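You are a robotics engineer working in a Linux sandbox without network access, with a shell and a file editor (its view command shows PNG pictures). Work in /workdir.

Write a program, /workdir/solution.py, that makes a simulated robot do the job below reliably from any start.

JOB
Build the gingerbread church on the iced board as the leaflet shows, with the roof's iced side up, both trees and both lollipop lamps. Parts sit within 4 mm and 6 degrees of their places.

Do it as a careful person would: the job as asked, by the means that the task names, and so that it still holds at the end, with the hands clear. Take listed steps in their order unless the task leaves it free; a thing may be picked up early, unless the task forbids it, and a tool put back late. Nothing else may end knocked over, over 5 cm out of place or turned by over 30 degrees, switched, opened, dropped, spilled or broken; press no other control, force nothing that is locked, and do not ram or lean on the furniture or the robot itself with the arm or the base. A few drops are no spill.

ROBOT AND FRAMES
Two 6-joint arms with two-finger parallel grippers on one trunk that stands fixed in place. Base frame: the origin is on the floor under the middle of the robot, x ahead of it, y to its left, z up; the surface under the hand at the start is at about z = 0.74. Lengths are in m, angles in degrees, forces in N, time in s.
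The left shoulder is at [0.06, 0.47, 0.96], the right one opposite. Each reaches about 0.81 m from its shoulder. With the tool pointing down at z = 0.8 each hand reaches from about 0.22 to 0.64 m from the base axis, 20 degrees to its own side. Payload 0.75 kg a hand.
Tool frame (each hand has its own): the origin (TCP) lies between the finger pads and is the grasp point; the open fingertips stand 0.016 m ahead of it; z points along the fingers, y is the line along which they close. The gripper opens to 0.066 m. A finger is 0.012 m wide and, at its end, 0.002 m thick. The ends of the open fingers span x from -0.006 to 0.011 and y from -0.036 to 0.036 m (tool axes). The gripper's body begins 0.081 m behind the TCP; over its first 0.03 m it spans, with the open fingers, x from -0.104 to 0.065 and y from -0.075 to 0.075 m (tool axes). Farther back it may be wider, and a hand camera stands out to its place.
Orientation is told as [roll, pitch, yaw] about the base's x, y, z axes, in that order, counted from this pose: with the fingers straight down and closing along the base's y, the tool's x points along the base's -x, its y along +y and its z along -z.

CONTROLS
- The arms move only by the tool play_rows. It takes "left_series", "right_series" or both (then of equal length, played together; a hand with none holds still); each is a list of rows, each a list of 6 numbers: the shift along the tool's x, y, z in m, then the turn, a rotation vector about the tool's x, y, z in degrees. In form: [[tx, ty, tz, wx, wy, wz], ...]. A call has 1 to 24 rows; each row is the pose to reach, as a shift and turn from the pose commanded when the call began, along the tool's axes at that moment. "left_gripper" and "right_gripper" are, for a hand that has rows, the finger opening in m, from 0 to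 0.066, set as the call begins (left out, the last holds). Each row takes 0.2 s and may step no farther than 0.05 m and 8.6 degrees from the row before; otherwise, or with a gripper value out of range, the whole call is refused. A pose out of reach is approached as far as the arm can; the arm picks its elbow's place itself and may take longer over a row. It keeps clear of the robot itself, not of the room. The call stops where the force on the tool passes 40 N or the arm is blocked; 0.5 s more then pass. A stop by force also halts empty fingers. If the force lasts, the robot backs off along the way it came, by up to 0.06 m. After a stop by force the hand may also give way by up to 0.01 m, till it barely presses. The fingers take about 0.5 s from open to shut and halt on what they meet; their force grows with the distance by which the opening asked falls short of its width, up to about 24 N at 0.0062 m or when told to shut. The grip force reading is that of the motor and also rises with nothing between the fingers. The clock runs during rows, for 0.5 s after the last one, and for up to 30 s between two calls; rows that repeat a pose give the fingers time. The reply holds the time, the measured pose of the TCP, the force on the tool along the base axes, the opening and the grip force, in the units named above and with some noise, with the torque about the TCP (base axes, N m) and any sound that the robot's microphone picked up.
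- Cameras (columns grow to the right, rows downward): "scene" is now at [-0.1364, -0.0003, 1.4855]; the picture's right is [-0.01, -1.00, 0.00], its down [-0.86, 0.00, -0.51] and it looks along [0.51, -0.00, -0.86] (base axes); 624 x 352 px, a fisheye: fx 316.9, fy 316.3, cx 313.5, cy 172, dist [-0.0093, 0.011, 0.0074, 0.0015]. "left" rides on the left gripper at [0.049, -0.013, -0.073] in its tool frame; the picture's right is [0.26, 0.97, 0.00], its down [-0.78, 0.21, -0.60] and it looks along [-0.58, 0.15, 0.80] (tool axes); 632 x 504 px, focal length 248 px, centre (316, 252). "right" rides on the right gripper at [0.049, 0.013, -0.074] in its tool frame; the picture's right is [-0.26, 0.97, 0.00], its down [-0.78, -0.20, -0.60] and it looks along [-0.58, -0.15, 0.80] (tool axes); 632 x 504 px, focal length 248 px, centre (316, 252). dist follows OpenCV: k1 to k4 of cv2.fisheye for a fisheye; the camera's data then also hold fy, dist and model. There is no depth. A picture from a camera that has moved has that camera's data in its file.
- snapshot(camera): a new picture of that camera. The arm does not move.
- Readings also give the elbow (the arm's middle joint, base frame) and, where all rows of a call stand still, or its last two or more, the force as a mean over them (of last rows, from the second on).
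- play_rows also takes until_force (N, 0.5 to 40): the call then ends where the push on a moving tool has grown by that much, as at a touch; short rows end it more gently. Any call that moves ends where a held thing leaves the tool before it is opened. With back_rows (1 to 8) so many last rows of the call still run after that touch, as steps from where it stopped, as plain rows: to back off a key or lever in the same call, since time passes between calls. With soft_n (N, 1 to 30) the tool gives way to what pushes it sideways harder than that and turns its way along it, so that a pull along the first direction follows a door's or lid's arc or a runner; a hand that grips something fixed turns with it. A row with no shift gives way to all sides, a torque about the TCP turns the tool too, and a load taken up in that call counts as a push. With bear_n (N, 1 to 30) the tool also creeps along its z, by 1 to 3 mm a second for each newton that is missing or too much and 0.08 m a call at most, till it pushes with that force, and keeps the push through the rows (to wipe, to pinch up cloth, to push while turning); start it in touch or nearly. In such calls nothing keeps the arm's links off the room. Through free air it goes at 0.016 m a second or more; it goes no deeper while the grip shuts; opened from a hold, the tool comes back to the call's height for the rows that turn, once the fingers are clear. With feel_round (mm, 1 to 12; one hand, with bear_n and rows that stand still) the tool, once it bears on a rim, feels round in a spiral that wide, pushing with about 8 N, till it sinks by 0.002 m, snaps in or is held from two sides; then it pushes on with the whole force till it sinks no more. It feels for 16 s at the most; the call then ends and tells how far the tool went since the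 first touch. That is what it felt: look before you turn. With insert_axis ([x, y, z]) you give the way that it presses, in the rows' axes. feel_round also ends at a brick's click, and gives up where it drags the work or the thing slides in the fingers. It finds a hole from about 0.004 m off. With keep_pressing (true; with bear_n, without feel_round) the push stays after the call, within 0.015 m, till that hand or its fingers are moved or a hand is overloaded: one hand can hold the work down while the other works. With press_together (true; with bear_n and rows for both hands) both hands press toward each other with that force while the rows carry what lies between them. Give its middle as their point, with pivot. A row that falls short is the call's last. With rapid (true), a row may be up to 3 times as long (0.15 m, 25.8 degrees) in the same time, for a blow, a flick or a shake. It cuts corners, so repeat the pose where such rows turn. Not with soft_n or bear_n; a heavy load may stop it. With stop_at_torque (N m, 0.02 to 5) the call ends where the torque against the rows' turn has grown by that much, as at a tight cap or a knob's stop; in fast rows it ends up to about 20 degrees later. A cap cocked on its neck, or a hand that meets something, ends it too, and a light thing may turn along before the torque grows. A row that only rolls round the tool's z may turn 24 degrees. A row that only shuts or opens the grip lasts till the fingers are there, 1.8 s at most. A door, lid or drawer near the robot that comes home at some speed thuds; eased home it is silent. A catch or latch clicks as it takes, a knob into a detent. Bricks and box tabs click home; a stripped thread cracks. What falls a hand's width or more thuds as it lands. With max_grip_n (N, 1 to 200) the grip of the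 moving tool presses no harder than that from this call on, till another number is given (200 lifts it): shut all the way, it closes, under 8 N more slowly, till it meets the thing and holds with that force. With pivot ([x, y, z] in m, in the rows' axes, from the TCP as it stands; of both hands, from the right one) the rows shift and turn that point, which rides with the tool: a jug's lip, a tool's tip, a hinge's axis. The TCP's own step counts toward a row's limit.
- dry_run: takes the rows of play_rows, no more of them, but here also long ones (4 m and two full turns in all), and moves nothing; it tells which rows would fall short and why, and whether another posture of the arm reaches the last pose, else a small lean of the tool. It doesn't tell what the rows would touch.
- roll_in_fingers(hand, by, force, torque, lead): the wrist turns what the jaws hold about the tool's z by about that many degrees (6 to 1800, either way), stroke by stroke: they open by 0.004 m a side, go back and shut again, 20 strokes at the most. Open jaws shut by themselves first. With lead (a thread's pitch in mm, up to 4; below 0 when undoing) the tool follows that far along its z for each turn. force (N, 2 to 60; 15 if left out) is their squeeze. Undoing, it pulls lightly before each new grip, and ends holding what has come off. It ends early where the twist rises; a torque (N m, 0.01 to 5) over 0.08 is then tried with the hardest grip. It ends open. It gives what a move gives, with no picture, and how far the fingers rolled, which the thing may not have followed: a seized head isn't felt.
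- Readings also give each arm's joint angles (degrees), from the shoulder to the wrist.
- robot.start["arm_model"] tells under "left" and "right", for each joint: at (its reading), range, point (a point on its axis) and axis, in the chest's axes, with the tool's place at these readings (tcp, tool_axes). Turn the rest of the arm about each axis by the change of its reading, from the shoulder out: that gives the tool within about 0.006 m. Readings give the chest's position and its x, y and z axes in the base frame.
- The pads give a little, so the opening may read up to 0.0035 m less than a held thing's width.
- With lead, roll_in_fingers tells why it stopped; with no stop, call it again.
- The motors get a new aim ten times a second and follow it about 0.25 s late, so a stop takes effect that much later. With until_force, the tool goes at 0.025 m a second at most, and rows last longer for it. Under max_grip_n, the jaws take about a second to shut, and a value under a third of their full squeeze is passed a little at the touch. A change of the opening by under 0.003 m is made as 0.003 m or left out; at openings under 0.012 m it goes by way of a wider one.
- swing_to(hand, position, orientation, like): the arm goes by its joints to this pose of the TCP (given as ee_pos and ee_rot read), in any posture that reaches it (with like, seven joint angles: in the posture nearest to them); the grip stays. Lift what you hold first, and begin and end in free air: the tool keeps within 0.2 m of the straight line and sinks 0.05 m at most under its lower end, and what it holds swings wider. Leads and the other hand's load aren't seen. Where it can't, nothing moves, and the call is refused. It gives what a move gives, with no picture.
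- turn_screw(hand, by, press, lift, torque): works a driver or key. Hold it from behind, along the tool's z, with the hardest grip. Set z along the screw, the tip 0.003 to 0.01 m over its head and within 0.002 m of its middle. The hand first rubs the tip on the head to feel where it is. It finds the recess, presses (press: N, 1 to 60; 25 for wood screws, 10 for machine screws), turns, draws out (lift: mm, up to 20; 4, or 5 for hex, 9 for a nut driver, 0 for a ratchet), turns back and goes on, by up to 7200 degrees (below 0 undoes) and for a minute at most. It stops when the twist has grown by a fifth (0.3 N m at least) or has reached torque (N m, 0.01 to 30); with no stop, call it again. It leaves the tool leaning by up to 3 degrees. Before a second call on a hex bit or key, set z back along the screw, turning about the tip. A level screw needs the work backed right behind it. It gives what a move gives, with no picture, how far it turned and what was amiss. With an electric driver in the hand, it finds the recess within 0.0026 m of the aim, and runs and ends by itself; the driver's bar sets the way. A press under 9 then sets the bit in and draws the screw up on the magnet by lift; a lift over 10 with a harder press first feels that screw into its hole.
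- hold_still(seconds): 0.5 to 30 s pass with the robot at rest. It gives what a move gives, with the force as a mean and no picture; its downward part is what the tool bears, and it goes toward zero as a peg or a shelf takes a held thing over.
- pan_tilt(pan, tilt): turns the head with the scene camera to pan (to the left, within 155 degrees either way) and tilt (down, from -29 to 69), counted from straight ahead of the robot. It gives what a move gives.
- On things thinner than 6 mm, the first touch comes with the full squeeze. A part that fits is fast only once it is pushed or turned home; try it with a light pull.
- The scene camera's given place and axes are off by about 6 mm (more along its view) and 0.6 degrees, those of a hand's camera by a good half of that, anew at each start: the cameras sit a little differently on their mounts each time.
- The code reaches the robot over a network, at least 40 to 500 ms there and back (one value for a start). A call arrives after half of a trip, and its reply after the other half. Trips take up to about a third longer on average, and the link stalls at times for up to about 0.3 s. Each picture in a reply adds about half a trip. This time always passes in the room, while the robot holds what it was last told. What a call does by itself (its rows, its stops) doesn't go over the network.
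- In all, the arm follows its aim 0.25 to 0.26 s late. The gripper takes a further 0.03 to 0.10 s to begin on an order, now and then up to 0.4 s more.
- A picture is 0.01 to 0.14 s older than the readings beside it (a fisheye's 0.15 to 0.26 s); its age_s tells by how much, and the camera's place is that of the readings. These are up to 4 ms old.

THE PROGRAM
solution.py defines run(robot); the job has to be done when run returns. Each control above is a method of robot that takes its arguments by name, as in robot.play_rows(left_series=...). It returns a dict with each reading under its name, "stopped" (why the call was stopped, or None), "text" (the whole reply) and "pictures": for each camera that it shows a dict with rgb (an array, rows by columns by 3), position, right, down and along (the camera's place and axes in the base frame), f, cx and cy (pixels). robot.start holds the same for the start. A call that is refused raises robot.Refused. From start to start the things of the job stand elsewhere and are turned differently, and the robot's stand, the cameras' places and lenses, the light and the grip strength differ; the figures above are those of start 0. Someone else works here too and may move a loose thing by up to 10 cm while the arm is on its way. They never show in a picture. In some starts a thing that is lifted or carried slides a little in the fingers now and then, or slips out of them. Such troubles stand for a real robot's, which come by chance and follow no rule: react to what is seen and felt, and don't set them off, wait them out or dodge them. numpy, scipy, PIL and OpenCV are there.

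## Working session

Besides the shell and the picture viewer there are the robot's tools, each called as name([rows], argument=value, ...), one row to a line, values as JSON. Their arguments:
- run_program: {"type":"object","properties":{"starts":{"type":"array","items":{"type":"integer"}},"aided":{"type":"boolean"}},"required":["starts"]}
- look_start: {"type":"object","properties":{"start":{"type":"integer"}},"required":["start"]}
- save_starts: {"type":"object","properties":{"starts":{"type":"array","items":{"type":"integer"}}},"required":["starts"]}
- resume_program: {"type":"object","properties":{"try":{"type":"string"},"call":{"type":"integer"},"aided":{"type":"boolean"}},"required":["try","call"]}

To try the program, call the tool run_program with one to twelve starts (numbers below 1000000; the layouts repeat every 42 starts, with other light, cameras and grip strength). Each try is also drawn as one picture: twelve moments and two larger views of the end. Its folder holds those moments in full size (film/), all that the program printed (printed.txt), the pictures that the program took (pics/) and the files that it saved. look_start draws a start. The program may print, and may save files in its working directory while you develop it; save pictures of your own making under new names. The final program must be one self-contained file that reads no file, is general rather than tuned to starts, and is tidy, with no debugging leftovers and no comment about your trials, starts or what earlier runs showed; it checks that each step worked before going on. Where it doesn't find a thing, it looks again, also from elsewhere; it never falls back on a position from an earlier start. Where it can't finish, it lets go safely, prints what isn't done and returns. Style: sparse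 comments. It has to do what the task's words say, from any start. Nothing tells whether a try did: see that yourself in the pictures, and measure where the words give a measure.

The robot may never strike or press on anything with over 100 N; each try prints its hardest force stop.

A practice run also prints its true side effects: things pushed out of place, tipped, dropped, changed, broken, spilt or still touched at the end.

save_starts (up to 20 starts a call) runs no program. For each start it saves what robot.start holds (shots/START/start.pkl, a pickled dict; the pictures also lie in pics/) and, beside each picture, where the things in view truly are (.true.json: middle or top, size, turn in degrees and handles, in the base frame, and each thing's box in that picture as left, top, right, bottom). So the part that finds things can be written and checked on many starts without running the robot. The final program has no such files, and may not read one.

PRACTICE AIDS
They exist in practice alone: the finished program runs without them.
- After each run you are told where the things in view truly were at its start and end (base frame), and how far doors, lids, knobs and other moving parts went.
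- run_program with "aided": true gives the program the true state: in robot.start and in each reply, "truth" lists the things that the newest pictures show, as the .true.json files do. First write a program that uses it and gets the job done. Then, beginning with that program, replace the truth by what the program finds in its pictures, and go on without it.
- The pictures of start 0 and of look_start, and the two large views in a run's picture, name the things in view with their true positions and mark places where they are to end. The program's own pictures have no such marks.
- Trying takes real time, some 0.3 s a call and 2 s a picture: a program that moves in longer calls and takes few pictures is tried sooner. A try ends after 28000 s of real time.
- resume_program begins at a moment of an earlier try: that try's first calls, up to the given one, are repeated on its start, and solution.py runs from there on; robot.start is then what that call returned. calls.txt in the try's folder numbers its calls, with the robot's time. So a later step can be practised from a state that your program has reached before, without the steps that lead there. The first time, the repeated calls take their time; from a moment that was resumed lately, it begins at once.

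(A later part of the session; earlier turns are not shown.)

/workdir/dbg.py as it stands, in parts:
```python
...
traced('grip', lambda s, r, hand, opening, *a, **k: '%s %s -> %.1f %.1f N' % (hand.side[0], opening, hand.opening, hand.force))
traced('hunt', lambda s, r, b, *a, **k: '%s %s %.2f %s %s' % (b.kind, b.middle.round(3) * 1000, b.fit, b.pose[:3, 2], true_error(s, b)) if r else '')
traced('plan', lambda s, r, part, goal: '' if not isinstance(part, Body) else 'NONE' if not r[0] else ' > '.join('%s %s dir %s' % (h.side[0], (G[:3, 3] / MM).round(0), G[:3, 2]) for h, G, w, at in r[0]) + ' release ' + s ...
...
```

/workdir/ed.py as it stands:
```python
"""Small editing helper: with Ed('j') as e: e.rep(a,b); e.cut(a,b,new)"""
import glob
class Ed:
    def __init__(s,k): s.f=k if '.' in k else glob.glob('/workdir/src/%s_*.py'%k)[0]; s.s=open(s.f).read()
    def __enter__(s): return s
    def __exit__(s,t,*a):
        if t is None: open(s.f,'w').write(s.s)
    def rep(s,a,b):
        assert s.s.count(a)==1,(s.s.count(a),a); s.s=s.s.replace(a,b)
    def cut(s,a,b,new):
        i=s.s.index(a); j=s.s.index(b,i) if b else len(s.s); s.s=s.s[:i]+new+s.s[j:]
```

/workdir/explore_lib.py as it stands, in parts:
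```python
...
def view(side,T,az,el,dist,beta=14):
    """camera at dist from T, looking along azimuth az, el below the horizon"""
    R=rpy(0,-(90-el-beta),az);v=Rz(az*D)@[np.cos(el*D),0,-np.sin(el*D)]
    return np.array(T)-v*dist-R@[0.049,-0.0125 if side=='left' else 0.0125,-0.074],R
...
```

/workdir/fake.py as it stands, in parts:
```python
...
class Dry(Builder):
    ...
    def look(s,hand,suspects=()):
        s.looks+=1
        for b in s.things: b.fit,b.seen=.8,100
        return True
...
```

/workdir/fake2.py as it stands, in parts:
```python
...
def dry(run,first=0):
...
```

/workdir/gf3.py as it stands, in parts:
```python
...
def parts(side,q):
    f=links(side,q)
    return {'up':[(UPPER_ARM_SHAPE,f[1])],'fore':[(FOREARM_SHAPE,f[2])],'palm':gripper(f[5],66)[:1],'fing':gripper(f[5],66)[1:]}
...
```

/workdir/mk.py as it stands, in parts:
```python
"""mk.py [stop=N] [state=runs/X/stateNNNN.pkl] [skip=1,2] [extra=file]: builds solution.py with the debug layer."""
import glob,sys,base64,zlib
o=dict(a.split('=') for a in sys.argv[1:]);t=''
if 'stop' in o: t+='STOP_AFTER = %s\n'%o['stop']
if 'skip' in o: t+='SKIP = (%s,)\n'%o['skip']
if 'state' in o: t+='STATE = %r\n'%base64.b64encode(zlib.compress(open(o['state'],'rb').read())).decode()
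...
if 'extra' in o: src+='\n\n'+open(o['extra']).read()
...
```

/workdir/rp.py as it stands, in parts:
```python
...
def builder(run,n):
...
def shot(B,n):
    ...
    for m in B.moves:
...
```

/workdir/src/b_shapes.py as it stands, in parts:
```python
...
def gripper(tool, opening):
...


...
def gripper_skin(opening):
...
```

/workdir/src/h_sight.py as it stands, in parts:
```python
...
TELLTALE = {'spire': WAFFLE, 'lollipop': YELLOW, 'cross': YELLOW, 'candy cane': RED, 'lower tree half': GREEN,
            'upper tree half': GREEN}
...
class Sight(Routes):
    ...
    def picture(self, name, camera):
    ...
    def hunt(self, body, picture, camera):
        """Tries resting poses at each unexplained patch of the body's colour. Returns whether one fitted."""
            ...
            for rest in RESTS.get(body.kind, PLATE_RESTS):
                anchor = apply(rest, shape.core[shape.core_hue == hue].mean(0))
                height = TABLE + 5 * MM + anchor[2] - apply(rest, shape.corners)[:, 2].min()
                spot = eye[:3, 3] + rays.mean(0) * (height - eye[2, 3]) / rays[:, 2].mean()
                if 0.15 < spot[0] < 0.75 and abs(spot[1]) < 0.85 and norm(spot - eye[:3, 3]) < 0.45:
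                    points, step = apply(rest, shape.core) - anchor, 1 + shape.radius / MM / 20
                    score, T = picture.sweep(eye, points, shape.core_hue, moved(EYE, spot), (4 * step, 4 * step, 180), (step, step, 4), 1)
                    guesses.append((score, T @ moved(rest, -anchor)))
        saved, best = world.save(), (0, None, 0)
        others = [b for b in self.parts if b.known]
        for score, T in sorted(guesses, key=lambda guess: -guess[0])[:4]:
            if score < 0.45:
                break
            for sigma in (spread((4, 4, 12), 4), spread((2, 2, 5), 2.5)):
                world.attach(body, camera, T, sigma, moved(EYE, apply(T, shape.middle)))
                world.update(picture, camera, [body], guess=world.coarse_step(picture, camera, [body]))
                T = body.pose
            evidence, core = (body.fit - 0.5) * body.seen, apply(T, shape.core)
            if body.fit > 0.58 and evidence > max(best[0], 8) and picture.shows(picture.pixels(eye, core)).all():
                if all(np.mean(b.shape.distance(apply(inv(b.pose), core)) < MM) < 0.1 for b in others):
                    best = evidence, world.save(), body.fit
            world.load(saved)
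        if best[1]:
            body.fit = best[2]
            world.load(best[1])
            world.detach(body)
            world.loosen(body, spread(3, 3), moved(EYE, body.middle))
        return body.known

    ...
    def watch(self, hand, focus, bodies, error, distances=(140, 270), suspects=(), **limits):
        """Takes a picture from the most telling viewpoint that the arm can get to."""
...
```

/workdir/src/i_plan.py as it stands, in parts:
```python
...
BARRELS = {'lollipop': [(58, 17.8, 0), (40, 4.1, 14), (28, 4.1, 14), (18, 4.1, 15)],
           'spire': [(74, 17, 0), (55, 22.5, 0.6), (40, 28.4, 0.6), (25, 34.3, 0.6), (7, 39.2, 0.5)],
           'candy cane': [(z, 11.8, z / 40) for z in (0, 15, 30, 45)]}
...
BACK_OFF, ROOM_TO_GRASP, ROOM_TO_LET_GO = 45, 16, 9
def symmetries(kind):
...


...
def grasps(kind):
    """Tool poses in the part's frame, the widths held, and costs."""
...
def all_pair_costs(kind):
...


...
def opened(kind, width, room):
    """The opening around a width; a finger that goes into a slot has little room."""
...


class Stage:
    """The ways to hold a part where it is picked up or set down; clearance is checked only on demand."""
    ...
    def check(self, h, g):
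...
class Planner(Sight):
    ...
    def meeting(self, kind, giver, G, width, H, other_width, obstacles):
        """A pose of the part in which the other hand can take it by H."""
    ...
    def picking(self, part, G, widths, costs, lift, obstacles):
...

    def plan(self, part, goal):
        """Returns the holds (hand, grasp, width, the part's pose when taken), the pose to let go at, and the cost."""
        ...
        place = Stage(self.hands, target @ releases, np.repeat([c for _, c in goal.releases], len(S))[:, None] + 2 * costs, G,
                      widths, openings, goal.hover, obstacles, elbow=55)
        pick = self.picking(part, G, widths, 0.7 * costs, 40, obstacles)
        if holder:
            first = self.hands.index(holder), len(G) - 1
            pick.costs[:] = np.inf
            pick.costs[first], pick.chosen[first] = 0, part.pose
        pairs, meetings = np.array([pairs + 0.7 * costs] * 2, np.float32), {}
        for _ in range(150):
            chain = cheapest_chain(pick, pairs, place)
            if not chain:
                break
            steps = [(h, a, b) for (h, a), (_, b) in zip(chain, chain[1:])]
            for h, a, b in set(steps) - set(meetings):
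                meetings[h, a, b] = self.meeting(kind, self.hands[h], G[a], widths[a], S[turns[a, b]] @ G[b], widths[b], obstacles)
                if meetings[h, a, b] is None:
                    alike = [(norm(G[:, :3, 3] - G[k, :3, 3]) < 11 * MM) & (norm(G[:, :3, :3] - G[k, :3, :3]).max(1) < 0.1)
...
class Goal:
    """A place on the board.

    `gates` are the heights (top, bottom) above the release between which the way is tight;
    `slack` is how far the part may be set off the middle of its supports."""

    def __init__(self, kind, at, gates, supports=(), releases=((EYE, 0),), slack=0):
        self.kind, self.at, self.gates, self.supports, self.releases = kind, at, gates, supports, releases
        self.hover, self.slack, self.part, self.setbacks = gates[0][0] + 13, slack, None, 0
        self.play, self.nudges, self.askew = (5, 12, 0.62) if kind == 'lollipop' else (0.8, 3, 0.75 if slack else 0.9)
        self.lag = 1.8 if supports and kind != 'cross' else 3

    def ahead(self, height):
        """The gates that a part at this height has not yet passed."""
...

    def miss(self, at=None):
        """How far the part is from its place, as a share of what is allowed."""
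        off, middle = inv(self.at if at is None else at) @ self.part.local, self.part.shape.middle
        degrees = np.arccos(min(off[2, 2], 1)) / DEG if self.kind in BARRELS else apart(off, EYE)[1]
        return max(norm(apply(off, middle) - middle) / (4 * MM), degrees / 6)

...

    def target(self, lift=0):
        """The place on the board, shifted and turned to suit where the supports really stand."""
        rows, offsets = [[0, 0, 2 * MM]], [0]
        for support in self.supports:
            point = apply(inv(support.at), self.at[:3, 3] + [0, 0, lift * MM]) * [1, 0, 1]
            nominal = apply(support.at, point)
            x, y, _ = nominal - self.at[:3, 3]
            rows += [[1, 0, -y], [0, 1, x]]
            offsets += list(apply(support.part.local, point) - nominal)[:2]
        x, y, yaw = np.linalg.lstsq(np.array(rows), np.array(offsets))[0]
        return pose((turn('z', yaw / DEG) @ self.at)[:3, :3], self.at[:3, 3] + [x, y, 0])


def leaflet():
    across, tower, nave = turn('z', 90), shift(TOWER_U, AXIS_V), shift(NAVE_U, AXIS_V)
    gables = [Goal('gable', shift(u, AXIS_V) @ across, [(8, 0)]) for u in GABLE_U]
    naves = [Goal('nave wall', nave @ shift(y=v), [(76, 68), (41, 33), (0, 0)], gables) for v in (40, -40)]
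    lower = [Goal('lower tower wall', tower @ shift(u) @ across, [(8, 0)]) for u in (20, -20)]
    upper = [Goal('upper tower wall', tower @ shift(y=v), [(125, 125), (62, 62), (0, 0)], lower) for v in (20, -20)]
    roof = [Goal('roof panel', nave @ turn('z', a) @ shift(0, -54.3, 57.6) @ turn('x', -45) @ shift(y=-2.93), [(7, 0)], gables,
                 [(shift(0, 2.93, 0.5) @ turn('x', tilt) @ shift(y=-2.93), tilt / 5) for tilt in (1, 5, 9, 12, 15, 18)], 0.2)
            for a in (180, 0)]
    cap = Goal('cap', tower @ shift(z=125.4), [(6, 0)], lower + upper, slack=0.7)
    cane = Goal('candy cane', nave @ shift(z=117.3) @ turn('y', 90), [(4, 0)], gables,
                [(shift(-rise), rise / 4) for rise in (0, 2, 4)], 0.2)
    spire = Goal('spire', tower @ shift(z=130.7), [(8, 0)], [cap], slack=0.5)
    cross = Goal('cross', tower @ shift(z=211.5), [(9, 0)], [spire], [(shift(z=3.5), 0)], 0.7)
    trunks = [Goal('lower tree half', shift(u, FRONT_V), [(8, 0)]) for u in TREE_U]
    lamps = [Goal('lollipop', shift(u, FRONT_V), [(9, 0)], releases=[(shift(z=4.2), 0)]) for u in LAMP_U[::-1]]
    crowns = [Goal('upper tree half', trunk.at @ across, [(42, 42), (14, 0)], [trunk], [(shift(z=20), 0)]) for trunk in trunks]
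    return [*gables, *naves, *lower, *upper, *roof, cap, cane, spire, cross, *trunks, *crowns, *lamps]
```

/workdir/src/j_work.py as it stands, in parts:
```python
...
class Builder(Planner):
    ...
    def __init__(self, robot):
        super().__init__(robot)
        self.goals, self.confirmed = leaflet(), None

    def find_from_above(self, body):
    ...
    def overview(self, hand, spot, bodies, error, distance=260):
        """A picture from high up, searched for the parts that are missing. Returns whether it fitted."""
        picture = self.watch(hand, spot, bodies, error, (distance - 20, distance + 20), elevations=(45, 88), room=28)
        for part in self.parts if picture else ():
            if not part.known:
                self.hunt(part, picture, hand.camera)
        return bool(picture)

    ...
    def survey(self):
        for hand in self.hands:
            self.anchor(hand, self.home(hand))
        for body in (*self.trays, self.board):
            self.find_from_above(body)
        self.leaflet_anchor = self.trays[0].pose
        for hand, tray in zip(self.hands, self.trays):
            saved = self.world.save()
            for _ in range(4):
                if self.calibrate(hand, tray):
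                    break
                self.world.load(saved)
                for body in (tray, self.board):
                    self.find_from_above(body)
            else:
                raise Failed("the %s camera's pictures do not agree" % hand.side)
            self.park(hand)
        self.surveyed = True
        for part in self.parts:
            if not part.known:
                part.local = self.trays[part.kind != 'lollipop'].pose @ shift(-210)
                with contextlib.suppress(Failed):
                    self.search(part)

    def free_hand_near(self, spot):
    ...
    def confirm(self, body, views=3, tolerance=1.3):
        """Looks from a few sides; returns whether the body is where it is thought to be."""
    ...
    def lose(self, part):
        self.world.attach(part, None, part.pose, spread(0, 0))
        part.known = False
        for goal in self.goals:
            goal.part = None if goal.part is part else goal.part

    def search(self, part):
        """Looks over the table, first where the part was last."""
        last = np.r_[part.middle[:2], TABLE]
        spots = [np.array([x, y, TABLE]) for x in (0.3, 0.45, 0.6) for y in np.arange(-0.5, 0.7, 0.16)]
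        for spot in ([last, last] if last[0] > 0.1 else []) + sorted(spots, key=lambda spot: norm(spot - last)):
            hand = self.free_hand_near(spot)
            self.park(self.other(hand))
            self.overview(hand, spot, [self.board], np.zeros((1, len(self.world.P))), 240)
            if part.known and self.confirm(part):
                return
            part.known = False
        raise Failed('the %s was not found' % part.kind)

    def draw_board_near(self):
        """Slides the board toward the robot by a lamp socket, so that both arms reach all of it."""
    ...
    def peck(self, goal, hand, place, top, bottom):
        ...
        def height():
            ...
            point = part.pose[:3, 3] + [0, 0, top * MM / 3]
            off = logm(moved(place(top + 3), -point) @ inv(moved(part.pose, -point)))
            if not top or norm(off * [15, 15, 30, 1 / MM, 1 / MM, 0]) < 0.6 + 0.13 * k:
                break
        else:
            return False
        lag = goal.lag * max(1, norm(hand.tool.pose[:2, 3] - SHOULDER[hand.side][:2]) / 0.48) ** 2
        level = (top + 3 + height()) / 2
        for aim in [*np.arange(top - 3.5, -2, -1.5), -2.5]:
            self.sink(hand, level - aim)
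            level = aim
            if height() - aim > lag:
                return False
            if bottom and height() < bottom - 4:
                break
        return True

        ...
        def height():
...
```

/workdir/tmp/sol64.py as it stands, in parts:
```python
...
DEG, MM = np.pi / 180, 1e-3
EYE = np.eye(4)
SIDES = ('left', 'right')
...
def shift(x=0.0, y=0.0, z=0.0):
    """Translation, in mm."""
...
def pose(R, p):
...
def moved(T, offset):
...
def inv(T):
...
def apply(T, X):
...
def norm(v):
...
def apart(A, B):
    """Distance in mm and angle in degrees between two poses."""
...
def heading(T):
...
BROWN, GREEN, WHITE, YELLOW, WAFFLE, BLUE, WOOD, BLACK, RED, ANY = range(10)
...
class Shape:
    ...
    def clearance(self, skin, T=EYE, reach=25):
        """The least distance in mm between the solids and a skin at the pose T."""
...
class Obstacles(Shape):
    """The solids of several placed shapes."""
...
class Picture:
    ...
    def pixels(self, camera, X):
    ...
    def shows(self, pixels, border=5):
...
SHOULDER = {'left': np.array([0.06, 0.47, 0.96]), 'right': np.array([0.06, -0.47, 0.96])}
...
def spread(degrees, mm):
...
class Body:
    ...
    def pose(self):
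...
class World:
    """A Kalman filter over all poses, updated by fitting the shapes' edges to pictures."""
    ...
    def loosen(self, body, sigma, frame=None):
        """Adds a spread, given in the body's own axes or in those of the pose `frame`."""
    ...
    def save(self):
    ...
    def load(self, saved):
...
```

```bash
cd /workdir && cat > tmp/e2.py <<'EOF'
from ed import Ed
with Ed('i') as e:
    e.rep('''    `gates` are the heights (top, bottom) above the release between which the way is tight;
    `slack` is how far the part may be set off the middle of its supports."""
''', '''    `gates` are the heights (top, bottom) above the release between which the way is tight, `slack` is how far the part
    may be set off the middle of its supports, and `askew` is the share of the allowed error that is put up with."""
''')
    e.rep("releases=((EYE, 0),), slack=0):", "releases=((EYE, 0),), slack=0, askew=0.9):")
    e.rep("""        self.hover, self.slack, self.part, self.setbacks = gates[0][0] + 13, slack, None, 0
        self.play, self.nudges, self.askew = (5, 12, 0.62) if kind == 'lollipop' else (0.8, 3, 0.75 if slack else 0.9)
        self.lag = 1.8 if supports and kind != 'cross' else 3
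""", """        self.hover, self.slack, self.askew, self.part, self.setbacks = gates[0][0] + 13, np.array(slack), askew, None, 0
        self.play, self.nudges = (5, 12) if kind == 'lollipop' else (0.8, 3)
        self.lag = 1.8 if supports and kind != 'cross' else 3
        self.low_enough = 0.7 - releases[0][0][2, 3] / MM  # Pressed down, a part slides sideways.
""")
    e.cut("    def miss(self, at=None):", "    def target(self, lift=0):", '''    def miss(self, local=None):
        """How far the part, or another pose of it, is from its place, as a share of what is allowed."""
        off, middle = inv(self.at) @ (self.part.local if local is None else local), self.part.shape.middle
        degrees = np.arccos(min(off[2, 2], 1)) / DEG if self.kind in BARRELS else apart(off, EYE)[1]
        return max(norm(apply(off, middle) - middle) / (4 * MM), degrees / 6)

    def crooked(self):
        """Whether the part stands off in a way that putting it in anew would mend."""
        return (self.miss() > self.askew and all(g.part for g in self.supports)
                and self.miss() > self.miss(shift(*self.toward_place()) @ self.target()) + 0.3)

    def toward_place(self):
        """A shift of the target, in mm, that keeps the errors of stacked parts from adding up."""
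        return np.clip((self.at - self.target())[:2, 3] / MM, -self.slack, self.slack)

''')
    e.rep("for tilt in (1, 5, 9, 12, 15, 18)], 0.2)", "for tilt in (1, 5, 9, 12, 15, 18)], (5, 0.2), 0.75)")
    e.rep("lower + upper, slack=0.7)", "lower + upper, slack=0.8, askew=0.6)")
    e.rep("for rise in (0, 2, 4)], 0.2)", "for rise in (0, 2, 4)], (5, 0.2), 0.75)")
    e.rep("[cap], slack=0.5)", "[cap], slack=0.6, askew=0.66)")
    e.rep("[(shift(z=3.5), 0)], 0.7)", "[(shift(z=3.5), 0)], 0.6, 0.75)")
    e.rep("releases=[(shift(z=4.2), 0)]) for u", "releases=[(shift(z=4.2), 0)], askew=0.62) for u")
with Ed('j') as e:
    e.rep("""        for aim in [*np.arange(top - 3.5, -2, -1.5), -2.5]:""", """        for aim in [*np.arange(top - 3.5, 0.5, -1.5), 0, -1.3, -2.5]:""")
    e.rep("""            if bottom and height() < bottom - 4:""", """            if height() < (bottom - 4 if bottom else goal.low_enough):""")
    e.rep("""        picture = self.watch(hand, spot, bodies, error, (distance - 20, distance + 20), elevations=(45, 88), room=28)
        for part in self.parts if picture else ():
            if not part.known:
""", """        picture = self.watch(hand, spot, bodies, error, (distance - 20, distance + 20), elevations=(45, 88), room=28)
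        for part in self.parts if picture else ():
            if not part.known or not part.parent and part.seen > 40 and part.fit < World.FAIR:
""")
    e.rep("""                part.local = self.trays[part.kind != 'lollipop'].pose @ shift(-210)
                with contextlib.suppress(Failed):
                    self.search(part)
""", """                part.local = self.trays[part.kind != 'lollipop'].pose @ shift(-210)
""")
    e.rep("""        self.goals, self.confirmed = leaflet(), None
""", """        self.goals, self.confirmed, self.missing = leaflet(), None, set()
""")
    e.rep("""            if part.known and self.confirm(part):
                return
            part.known = False
        raise Failed""", """            if part.known and self.confirm(part):
                self.missing.discard(part)
                return
            part.known = False
        self.missing.add(part)
        raise Failed""")
    e.rep("""        for goal in self.goals:
            if goal.part and (goal.part.parent is not self.board or""", """        for part in self.parts:
            if not part.known and part not in self.missing:
                self.search(part)
        for goal in self.goals:
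            if goal.part and (goal.part.parent is not self.board or""")
with Ed('h') as e:
    e.rep("""        saved, best = world.save(), (0, None, 0)""", """        saved, best = world.save(), (0, None, 0, False)""")
    e.rep("""            if body.fit > 0.58 and evidence > max(best[0], 8) and picture.shows(picture.pixels(eye, core)).all():""",
          """            if body.fit > 0.58 and evidence > max(best[0], 8):""")
    e.rep("""best = evidence, world.save(), body.fit
""", """best = evidence, world.save(), body.fit, picture.shows(picture.pixels(eye, core)).all()
""")
    e.rep("""        if best[1]:
""", """        if best[3]:
""")
EOF
PYTHONPATH=. python3 tmp/e2.py; cat hv.py; grep -n "def install" -A22 src/j_work.py
```

```text
from dev import *
np.set_printoptions(suppress=True,precision=2,linewidth=220,formatter={'float':lambda v:'%5.2f'%v})
M=pickle.load(open(f'runs/{sys.argv[1]}/moves.pkl','rb'));S=sys.argv[2]
home=inverse(S, shift(370, 450 if S == 'left' else -450, 1070) @ DOWN)[0]
for n,side,q0,path,cmd,q1,held in M:
    if side==S and np.abs(path[-1]-home).max()<12*DEG:
        print(n,'dir',np.sign(path[-1]-path[-3]).astype(int),'cmd-actual',(cmd-q1)/DEG,'err',(q1-path[-1])/DEG)
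464:    def install(self, goal):
465-        for hand in self.hands:
466-            if hand.held and hand.held.kind != goal.kind:
467-                self.put_aside(hand.held)
468-        spare = [p for p in self.parts if p.kind == goal.kind and p not in [g.part for g in self.goals]]
469-        spare.sort(key=lambda p: (not self.holder(p), not p.known, norm(p.middle - self.board.middle)))
470-        part = spare[0 if self.holder(spare[0]) else goal.setbacks // 2 % len(spare)]
471-        if not part.known:
472-            goal.setbacks += 2
473-            self.search(part)
474-            goal.setbacks -= 2
475-        elif not part.parent and not self.confirm(part):
476-            self.lose(part)
477-            raise Failed('the %s is not where it was' % part.kind)
478-        elif self.holder(part) and goal.setbacks == 4 and part.kind != 'roof panel':
479-            self.put_aside(part)
480-        self.seat(goal, *self.carry(part, goal))
481-
482-    def build(self):
483-        self.survey()
484-        for _ in range(3):
485-            with contextlib.suppress(Failed):
486-                self.tidy_up()
```

```bash
cd /workdir && cat > tmp/e3.py <<'EOF'
from ed import Ed
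with Ed('h') as e:
    e.rep('''unexplained patch of the body's colour. Returns whether one fitted."""''', '''unexplained patch of the body's colour, and takes the best if it is wholly in view."""''')
    e.rep("""        hue, body.known = TELLTALE.get(body.kind, BROWN), False
""", """        hue, known, body.known = TELLTALE.get(body.kind, BROWN), body.known, False
""")
    e.rep("""            world.loosen(body, spread(3, 3), moved(EYE, body.middle))
        return body.known
""", """            world.loosen(body, spread(3, 3), moved(EYE, body.middle))
        body.known |= known
""")
    e.rep("""            body.fit = best[2]
            world.load(best[1])""", """            body.fit, body.strikes = best[2], 0
            world.load(best[1])""")
with Ed('j') as e:
    e.rep("""        return min((hand for hand in self.hands if not hand.held), key=lambda hand: norm(SHOULDER[hand.side] - spot))""",
          """        return min(self.hands, key=lambda hand: (bool(hand.held), norm(SHOULDER[hand.side] - spot)))""")
EOF
PYTHONPATH=. python3 tmp/e3.py
sed -i "s/true_error(s, b)) if r else '')/true_error(s, b)) if b.known else '')/" dbg.py
cat > tmp/t1.py <<'EOF'
from rp import *
B=builder('064_start162',sorted(int(f[-8:-4]) for f in glob.glob('runs/064_start162/state*.pkl'))[0])
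# board was moved meanwhile; only the right tray matters here
sp=B.parts[17]; print(sp.kind,sp.known)
B.board.known=False; B.parts[16].known=True
for n in (23,25,27):
    h=shot(B,n); pic=B.look(h); sp.known=False
    B.hunt(sp,pic,h.camera); print(n,sp.known,sp.middle,sp.pose[:3,2],sp.fit)
EOF
PYTHONPATH=. python3 tmp/t1.py
(python3 fake.py 9 12 17 10 6 > tmp/f1.txt 2>&1 &) ; python3 fake.py 8 1 27 36 > tmp/f2.txt 2>&1; sleep 45; cat tmp/f1.txt tmp/f2.txt
```

```text
9 bx 0.420->0.350 by 0.02 L0 LR14 L2 L1 R2 RL13 RL17 R7 L1 L8 R8 L5(8s) R1 inf FAILED no way to carry the cross MB 201 calls 384 rows 3706 41s
12 bx 0.405->0.350 by 0.13 L0 L0 L0 L0 RL13 RL13 RL15 RL15 L1 L4 L8 L5(8s) L2 inf FAILED no way to carry the cross MB 201 calls 386 rows 3723 46s
17 bx 0.423->0.350 by 0.23 L0 L0 L0 L0 L1 L3 RL15 RL15 L1 L4 L1 L5(8s) L1 L4 L2 R2 RL19 RL18 inf drop3 aside [465. 727. 747.] L3 noview L24 drop5 aside [476. 706. 747.] L3 MB 201 calls 602 rows 5613 91s
10 bx 0.474->0.350 by 0.14 drop5 aside [339. 628. 747.] L0 L0 L0 L0 RL13 RL13 RL15 RL15 L1 L4 L2 L5(7s) L2 RL14 R6 R1 RL16 R1 inf drop3 aside [455. 606. 747.] L3 noview L3 MB 201 calls 632 rows 5908 85s
8 bx 0.497->0.392 by 0.04 L0 LR14 L4 L1 RL13 RL13 RL15 RL15 L2 L11 R6 L5(7s) R1 R3 R2 R1 R1 R1 L6 L4 MB 202 calls 589 rows 5572 58s
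1 bx 0.439->0.350 by 0.12 L0 L0 L0 L0 RL13 RL13 RL15 RL15 L1 L4 L6 L5(9s) L2 RL14 R6 R1 R9 R1 L0 L10 MB 202 calls 609 rows 5953 57s
27 bx 0.460->0.432 by 0.08 L0 L0 L1 L0 R1 R2 RL18 RL16 L0 L5 R5 L5(10s) R1 RL15 RL16 RL15 RL15 RL15 inf drop3 aside [430. 570. 747.] L3 L1 MB 202 calls 639 rows 6108 72s
36 bx 0.394->0.350 by 0.24 L0 L0 L0 L0 L1 L4 RL15 RL15 L1 L4 L0 L6(11s) L1 L3 L2 L3 RL15 RL16 L0 L4 MB 202 calls 576 rows 5291 64sTraceback (most recent call last):
  File "/workdir/tmp/t1.py", line 1, in <module>
    from rp import *
  File "/workdir/rp.py", line 2, in <module>
    from dev import *
  File "/workdir/dev.py", line 3, in <module>
    for f in sorted(glob.glob('/workdir/src/*.py')): exec(compile(open(f).read(),f,'exec'))
                                                     ~~~~^^^^^^^^^^^^^^^^^^^^^^^^^^^^^^^^^^
  File "/workdir/src/a_base.py", line 7, in <module>
    import cv2
ModuleNotFoundError: No module named 'cv2'
```

```bash
cd /workdir && export PYTHONPATH=.:$PYTHONPATH && python3 tmp/t1.py; cat > tmp/t2.py <<'EOF'
from fake2 import *
for run in sys.argv[1:]:
    B=dry(run,13); g=B.goals[13]; part=next(p for p in B.parts if p.kind=='cross')
    G,w,c=grasps('cross'); print(run,len(G),'board',B.board.pose[:3,3].round(3),heading(B.board.pose),'cross',part.middle.round(3))
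    obstacles=B.obstacles([part]); S=symmetries('cross'); target=B.board.pose@g.target()
    place=Stage(B.hands,target@np.array([g.releases[0][0]@s for s in S]),2*c,G,w,[opened('cross',x,9) for x in w],g.hover,obstacles,elbow=55)
    pick=B.picking(part,G,w,.7*c,40,obstacles)
    for name,st in (('pick',pick),('place',place)):
        for h in (0,1):
            n0=np.isfinite(st.costs[h]).sum()
            for k in np.nonzero(np.isfinite(st.costs[h]))[0]: st.check(h,k)
            ok=np.nonzero(np.isfinite(st.costs[h]))[0]
            print(name,SIDES[h],n0,len(ok),[(w[k],(G[k,:3,3]/MM).round().tolist(),G[k,:3,2].round(1).tolist(),round(st.costs[h,k],1)) for k in ok[np.argsort(st.costs[h,ok])][:4]])
    pairs,_=all_pair_costs('cross')
    print('pairs R->L',np.isfinite(pairs[np.ix_(np.isfinite(pick.costs[1]),np.isfinite(place.costs[0]))]).sum(),'all',np.isfinite(pairs).sum())
EOF
python3 tmp/t2.py 064_start96 064_start135 064_start85
```

```text
spire False
23 False [ 0.26 -0.07  0.76] [-0.61  0.79  0.01] 0.6611944042111605
25 False [ 0.26 -0.07  0.76] [-0.61  0.79  0.01] 0.4330260107849328
27 True [ 0.28 -0.09  0.79] [-0.    0.01  1.  ] 0.7398445969268679
064_start96 272 board [0.36 0.13 0.75] -89.71398905286513 cross [ 0.23 -0.26  0.77]
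pick left 0 0 []
pick right 167 30 [(np.float64(27.6), [0.0, -4.0, 28.0], [0.0, 0.3, -1.0], np.float64(1.2)), (np.float64(27.6), [0.0, 4.0, 28.0], [0.0, -0.3, -1.0], np.float64(1.2)), (np.float64(27.6), [0.0, -2.0, 29.0], [0.0, -0.3, -1.0], np.float64(1.2)), (np.float64(27.6), [0.0, 2.0, 29.0], [0.0, 0.3, -1.0], np.float64(1.2))]
place left 240 224 [(np.float64(6.0), [3.0, 0.0, 26.0], [0.0, 0.0, -1.0], np.float64(0.1)), (np.float64(6.0), [3.0, 0.0, 35.0], [0.0, 0.0, -1.0], np.float64(0.6)), (np.float64(6.0), [2.0, 0.0, 25.0], [-0.3, 0.0, -1.0], np.float64(1.1)), (np.float64(6.0), [4.0, 0.0, 26.0], [0.3, 0.0, -1.0], np.float64(1.2))]
place right 38 27 [(np.float64(6.0), [-10.0, 0.0, 28.0], [1.0, 0.0, -0.0], np.float64(4.4)), (np.float64(6.0), [-10.0, 0.0, 24.0], [1.0, 0.0, -0.0], np.float64(4.5)), (np.float64(6.0), [-1.0, 0.0, 28.0], [1.0, 0.0, -0.0], np.float64(4.7)), (np.float64(6.0), [-1.0, 0.0, 24.0], [1.0, 0.0, -0.0], np.float64(4.7))]
pairs R->L 528 all 4160
064_start135 272 board [0.35 0.02 0.75] -85.58748064832406 cross [ 0.25 -0.38  0.77]
pick left 0 0 []
pick right 134 46 [(np.float64(6.0), [0.0, 0.0, 35.0], [0.5, 0.0, -0.9], np.float64(0.9)), (np.float64(27.6), [0.0, -4.0, 28.0], [0.0, 0.3, -1.0], np.float64(1.2)), (np.float64(27.6), [0.0, 4.0, 28.0], [0.0, -0.3, -1.0], np.float64(1.2)), (np.float64(6.0), [5.0, 0.0, 36.0], [0.5, 0.0, -0.9], np.float64(1.4))]
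place left 244 224 [(np.float64(6.0), [3.0, 0.0, 26.0], [0.0, 0.0, -1.0], np.float64(0.1)), (np.float64(6.0), [3.0, 0.0, 35.0], [0.0, 0.0, -1.0], np.float64(0.6)), (np.float64(6.0), [2.0, 0.0, 25.0], [-0.3, 0.0, -1.0], np.float64(1.1)), (np.float64(6.0), [4.0, 0.0, 26.0], [0.3, 0.0, -1.0], np.float64(1.2))]
place right 150 112 [(np.float64(6.0), [-1.0, 0.0, 25.0], [1.0, 0.0, -0.3], np.float64(1.5)), (np.float64(6.0), [2.0, 0.0, 19.0], [-1.0, 0.0, -0.3], np.float64(1.6)), (np.float64(6.0), [-3.0, 0.0, 30.0], [1.0, 0.0, -0.3], np.float64(1.6)), (np.float64(6.0), [4.0, 0.0, 24.0], [-0.7, 0.0, -0.7], np.float64(1.6))]
pairs R->L 380 all 4160
064_start85 272 board [0.35 0.13 0.75] -89.20195427827326 cross [ 0.31 -0.25  0.77]
pick left 0 0 []
pick right 173 102 [(np.float64(6.0), [3.0, 0.0, 26.0], [0.0, 0.0, -1.0], np.float64(0.0)), (np.float64(6.0), [3.0, 0.0, 35.0], [0.0, 0.0, -1.0], np.float64(0.2)), (np.float64(6.0), [2.0, 0.0, 25.0], [-0.3, 0.0, -1.0], np.float64(0.4)), (np.float64(6.0), [4.0, 0.0, 26.0], [0.3, 0.0, -1.0], np.float64(0.4))]
place left 240 224 [(np.float64(6.0), [3.0, 0.0, 26.0], [0.0, 0.0, -1.0], np.float64(0.1)), (np.float64(6.0), [3.0, 0.0, 35.0], [0.0, 0.0, -1.0], np.float64(0.6)), (np.float64(6.0), [2.0, 0.0, 25.0], [-0.3, 0.0, -1.0], np.float64(1.1)), (np.float64(6.0), [4.0, 0.0, 26.0], [0.3, 0.0, -1.0], np.float64(1.2))]
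place right 48 34 [(np.float64(6.0), [-1.0, 0.0, 28.0], [1.0, 0.0, -0.0], np.float64(3.3)), (np.float64(6.0), [-1.0, 0.0, 24.0], [1.0, 0.0, -0.0], np.float64(3.3)), (np.float64(6.0), [11.0, 0.0, 21.0], [-1.0, 0.0, -0.3], np.float64(3.5)), (np.float64(6.0), [-10.0, 0.0, 27.0], [1.0, 0.0, -0.3], np.float64(3.7))]
pairs R->L 621 all 4160
```

```bash
cd /workdir && export PYTHONPATH=.:$PYTHONPATH && cat >> tmp/t2.py <<'EOF'
    S=symmetries('cross'); pairs,turns=all_pair_costs('cross'); good=[]; t=time.time()
    for a in np.nonzero(np.isfinite(pick.costs[1]))[0]:
        for b in np.nonzero(np.isfinite(place.costs[0])&np.isfinite(pairs[a]))[0]:
            H=S[turns[a,b]]@G[b]
            m=min(Obstacles(gripper(A,x)).clearance(gripper_skin(opened('cross',y,ROOM_TO_GRASP)),K@shift(z=-back),12)-back/6 for (A,x),(K,y) in itertools.permutations(((G[a],w[a]),(H,w[b]))) for back in (0,20,45))
            good.append((m,pick.costs[1,a]+pairs[a,b]+place.costs[0,b],a,b,H))
    print('fine ok',sum(g[0]>=3.5 for g in good),'of',len(good),time.time()-t)
    for m,c,a,b,H in sorted((g for g in good if g[0]>=3.5),key=lambda g:g[1])[:6]:
        print('%.1f %.1f rank %d'%(m,c,sum(x[1]<c for x in good)),w[a],(G[a,:3,3]/MM).round(),G[a,:3,2].round(1),w[b],(H[:3,3]/MM).round(),H[:3,2].round(1),B.meeting('cross',B.hands[1],G[a],w[a],H,w[b],obstacles) is not None)
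    t=time.time();print(B.plan(part,g)[2],time.time()-t)
EOF
python3 tmp/t2.py 064_start96 064_start135 064_start85 | grep -v '^p[il]'
```

```text
064_start96 272 board [0.36 0.13 0.75] -89.71398905286513 cross [ 0.23 -0.26  0.77]
pairs R->L 528 all 4160
fine ok 32 of 528 1.2293784618377686
4.0 10.5 rank 310 8.2 [ 0. -3. 47.] [ 0.  0. -1.] 6.0 [10.  0. 14.] [-1.  0. -0.] True
4.0 10.5 rank 310 8.2 [ 0.  3. 47.] [ 0.  0. -1.] 6.0 [10.  0. 14.] [-1.  0. -0.] True
3.8 10.9 rank 348 8.2 [ 0. -6. 46.] [ 0.   0.3 -1. ] 6.0 [-0.  0. 14.] [ 1.  -0.   0.3] True
3.8 10.9 rank 348 8.2 [ 0.  6. 46.] [ 0.  -0.3 -1. ] 6.0 [ 0.  0. 14.] [-1.   0.   0.3] True
3.6 10.9 rank 350 8.2 [ 0. -1. 47.] [ 0.   0.3 -1. ] 6.0 [-0.  0. 14.] [ 1.  -0.   0.3] True
3.6 10.9 rank 350 8.2 [ 0.  1. 47.] [ 0.  -0.3 -1. ] 6.0 [ 0.  0. 14.] [-1.   0.   0.3] True
inf 0.8064901828765869
064_start135 272 board [0.35 0.02 0.75] -85.58748064832406 cross [ 0.25 -0.38  0.77]
pairs R->L 380 all 4160
fine ok 30 of 380 0.8532853126525879
3.7 8.7 rank 36 6.0 [ 3.  0. 35.] [ 0.  0. -1.] 27.6 [ 0. -4. 19.] [0.  1.  0.3] True
3.7 8.7 rank 36 6.0 [ 3.  0. 35.] [ 0.  0. -1.] 27.6 [ 0.  4. 19.] [ 0.  -1.   0.3] True
3.7 9.6 rank 132 6.0 [ 3.  0. 35.] [ 0.  0. -1.] 27.6 [  0. -13.  17.] [0.  1.  0.3] True
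3.6 9.6 rank 132 6.0 [ 3.  0. 35.] [ 0.  0. -1.] 27.6 [  0. -14.  23.] [0.  1.  0.3] True
3.6 9.6 rank 132 6.0 [ 3.  0. 35.] [ 0.  0. -1.] 27.6 [ 0. 14. 23.] [ 0.  -1.   0.3] True
3.7 9.6 rank 132 6.0 [ 3.  0. 35.] [ 0.  0. -1.] 27.6 [ 0. 13. 17.] [ 0.  -1.   0.3] True
15.634232117098183 0.47880053520202637
064_start85 272 board [0.35 0.13 0.75] -89.20195427827326 cross [ 0.31 -0.25  0.77]
pairs R->L 621 all 4160
fine ok 40 of 621 1.3928234577178955
3.7 7.4 rank 0 6.0 [ 3.  0. 35.] [ 0.  0. -1.] 27.6 [ 0. -4. 19.] [0.  1.  0.3] True
3.7 7.4 rank 0 6.0 [ 3.  0. 35.] [ 0.  0. -1.] 27.6 [ 0.  4. 19.] [ 0.  -1.   0.3] True
3.7 8.3 rank 30 6.0 [ 3.  0. 35.] [ 0.  0. -1.] 27.6 [  0. -13.  17.] [0.  1.  0.3] True
3.7 8.3 rank 30 6.0 [ 3.  0. 35.] [ 0.  0. -1.] 27.6 [ 0. 13. 17.] [ 0.  -1.   0.3] True
4.5 8.8 rank 66 6.0 [ 2.  0. 35.] [ 0.3  0.  -1. ] 27.6 [ 0. 13. 17.] [ 0.  -1.   0.3] True
4.5 8.8 rank 67 6.0 [ 2.  0. 35.] [ 0.3  0.  -1. ] 27.6 [ 0. 13. 17.] [-0.  -1.   0.3] True
14.376666666666665 0.1103661060333252
```

```bash
cd /workdir && export PYTHONPATH=.:$PYTHONPATH && sed -i 's/for _ in range(150):/for _ in range(600):/' src/i_plan.py && (python3 fake.py 9 18 > tmp/f1.txt 2>&1 &) ; python3 fake.py 12 20 > tmp/f2.txt 2>&1; sleep 15; cat tmp/f1.txt tmp/f2.txt; python3 mk.py
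```

```text
9 bx 0.420->0.350 by 0.02 L0 LR14 L2 L1 R2 RL13 RL17 R7 L1 L8 R8 L5(9s) R1 RL18 R2 R1 R1 R1 inf drop3 aside [450. 523. 747.] L4 L0 MB 202 calls 600 rows 5587 107s
12 bx 0.405->0.350 by 0.13 L0 L0 L0 L0 RL13 RL13 RL15 RL15 L1 L4 L8 L5(10s) L2 RL18 R4 R1 RL17 R1 L0 L0 MB 202 calls 602 rows 5676 85s
20 bx 0.453->0.377 by 0.11 L0 L0 L0 L0 R1 R1 RL15 RL15 L1 L4 L2 L5(6s) R3 RL14 R8 RLRL41 R2 R3 L0 inf drop3 aside [511. 617. 747.] L6 MB 202 calls 605 rows 5657 73s
```

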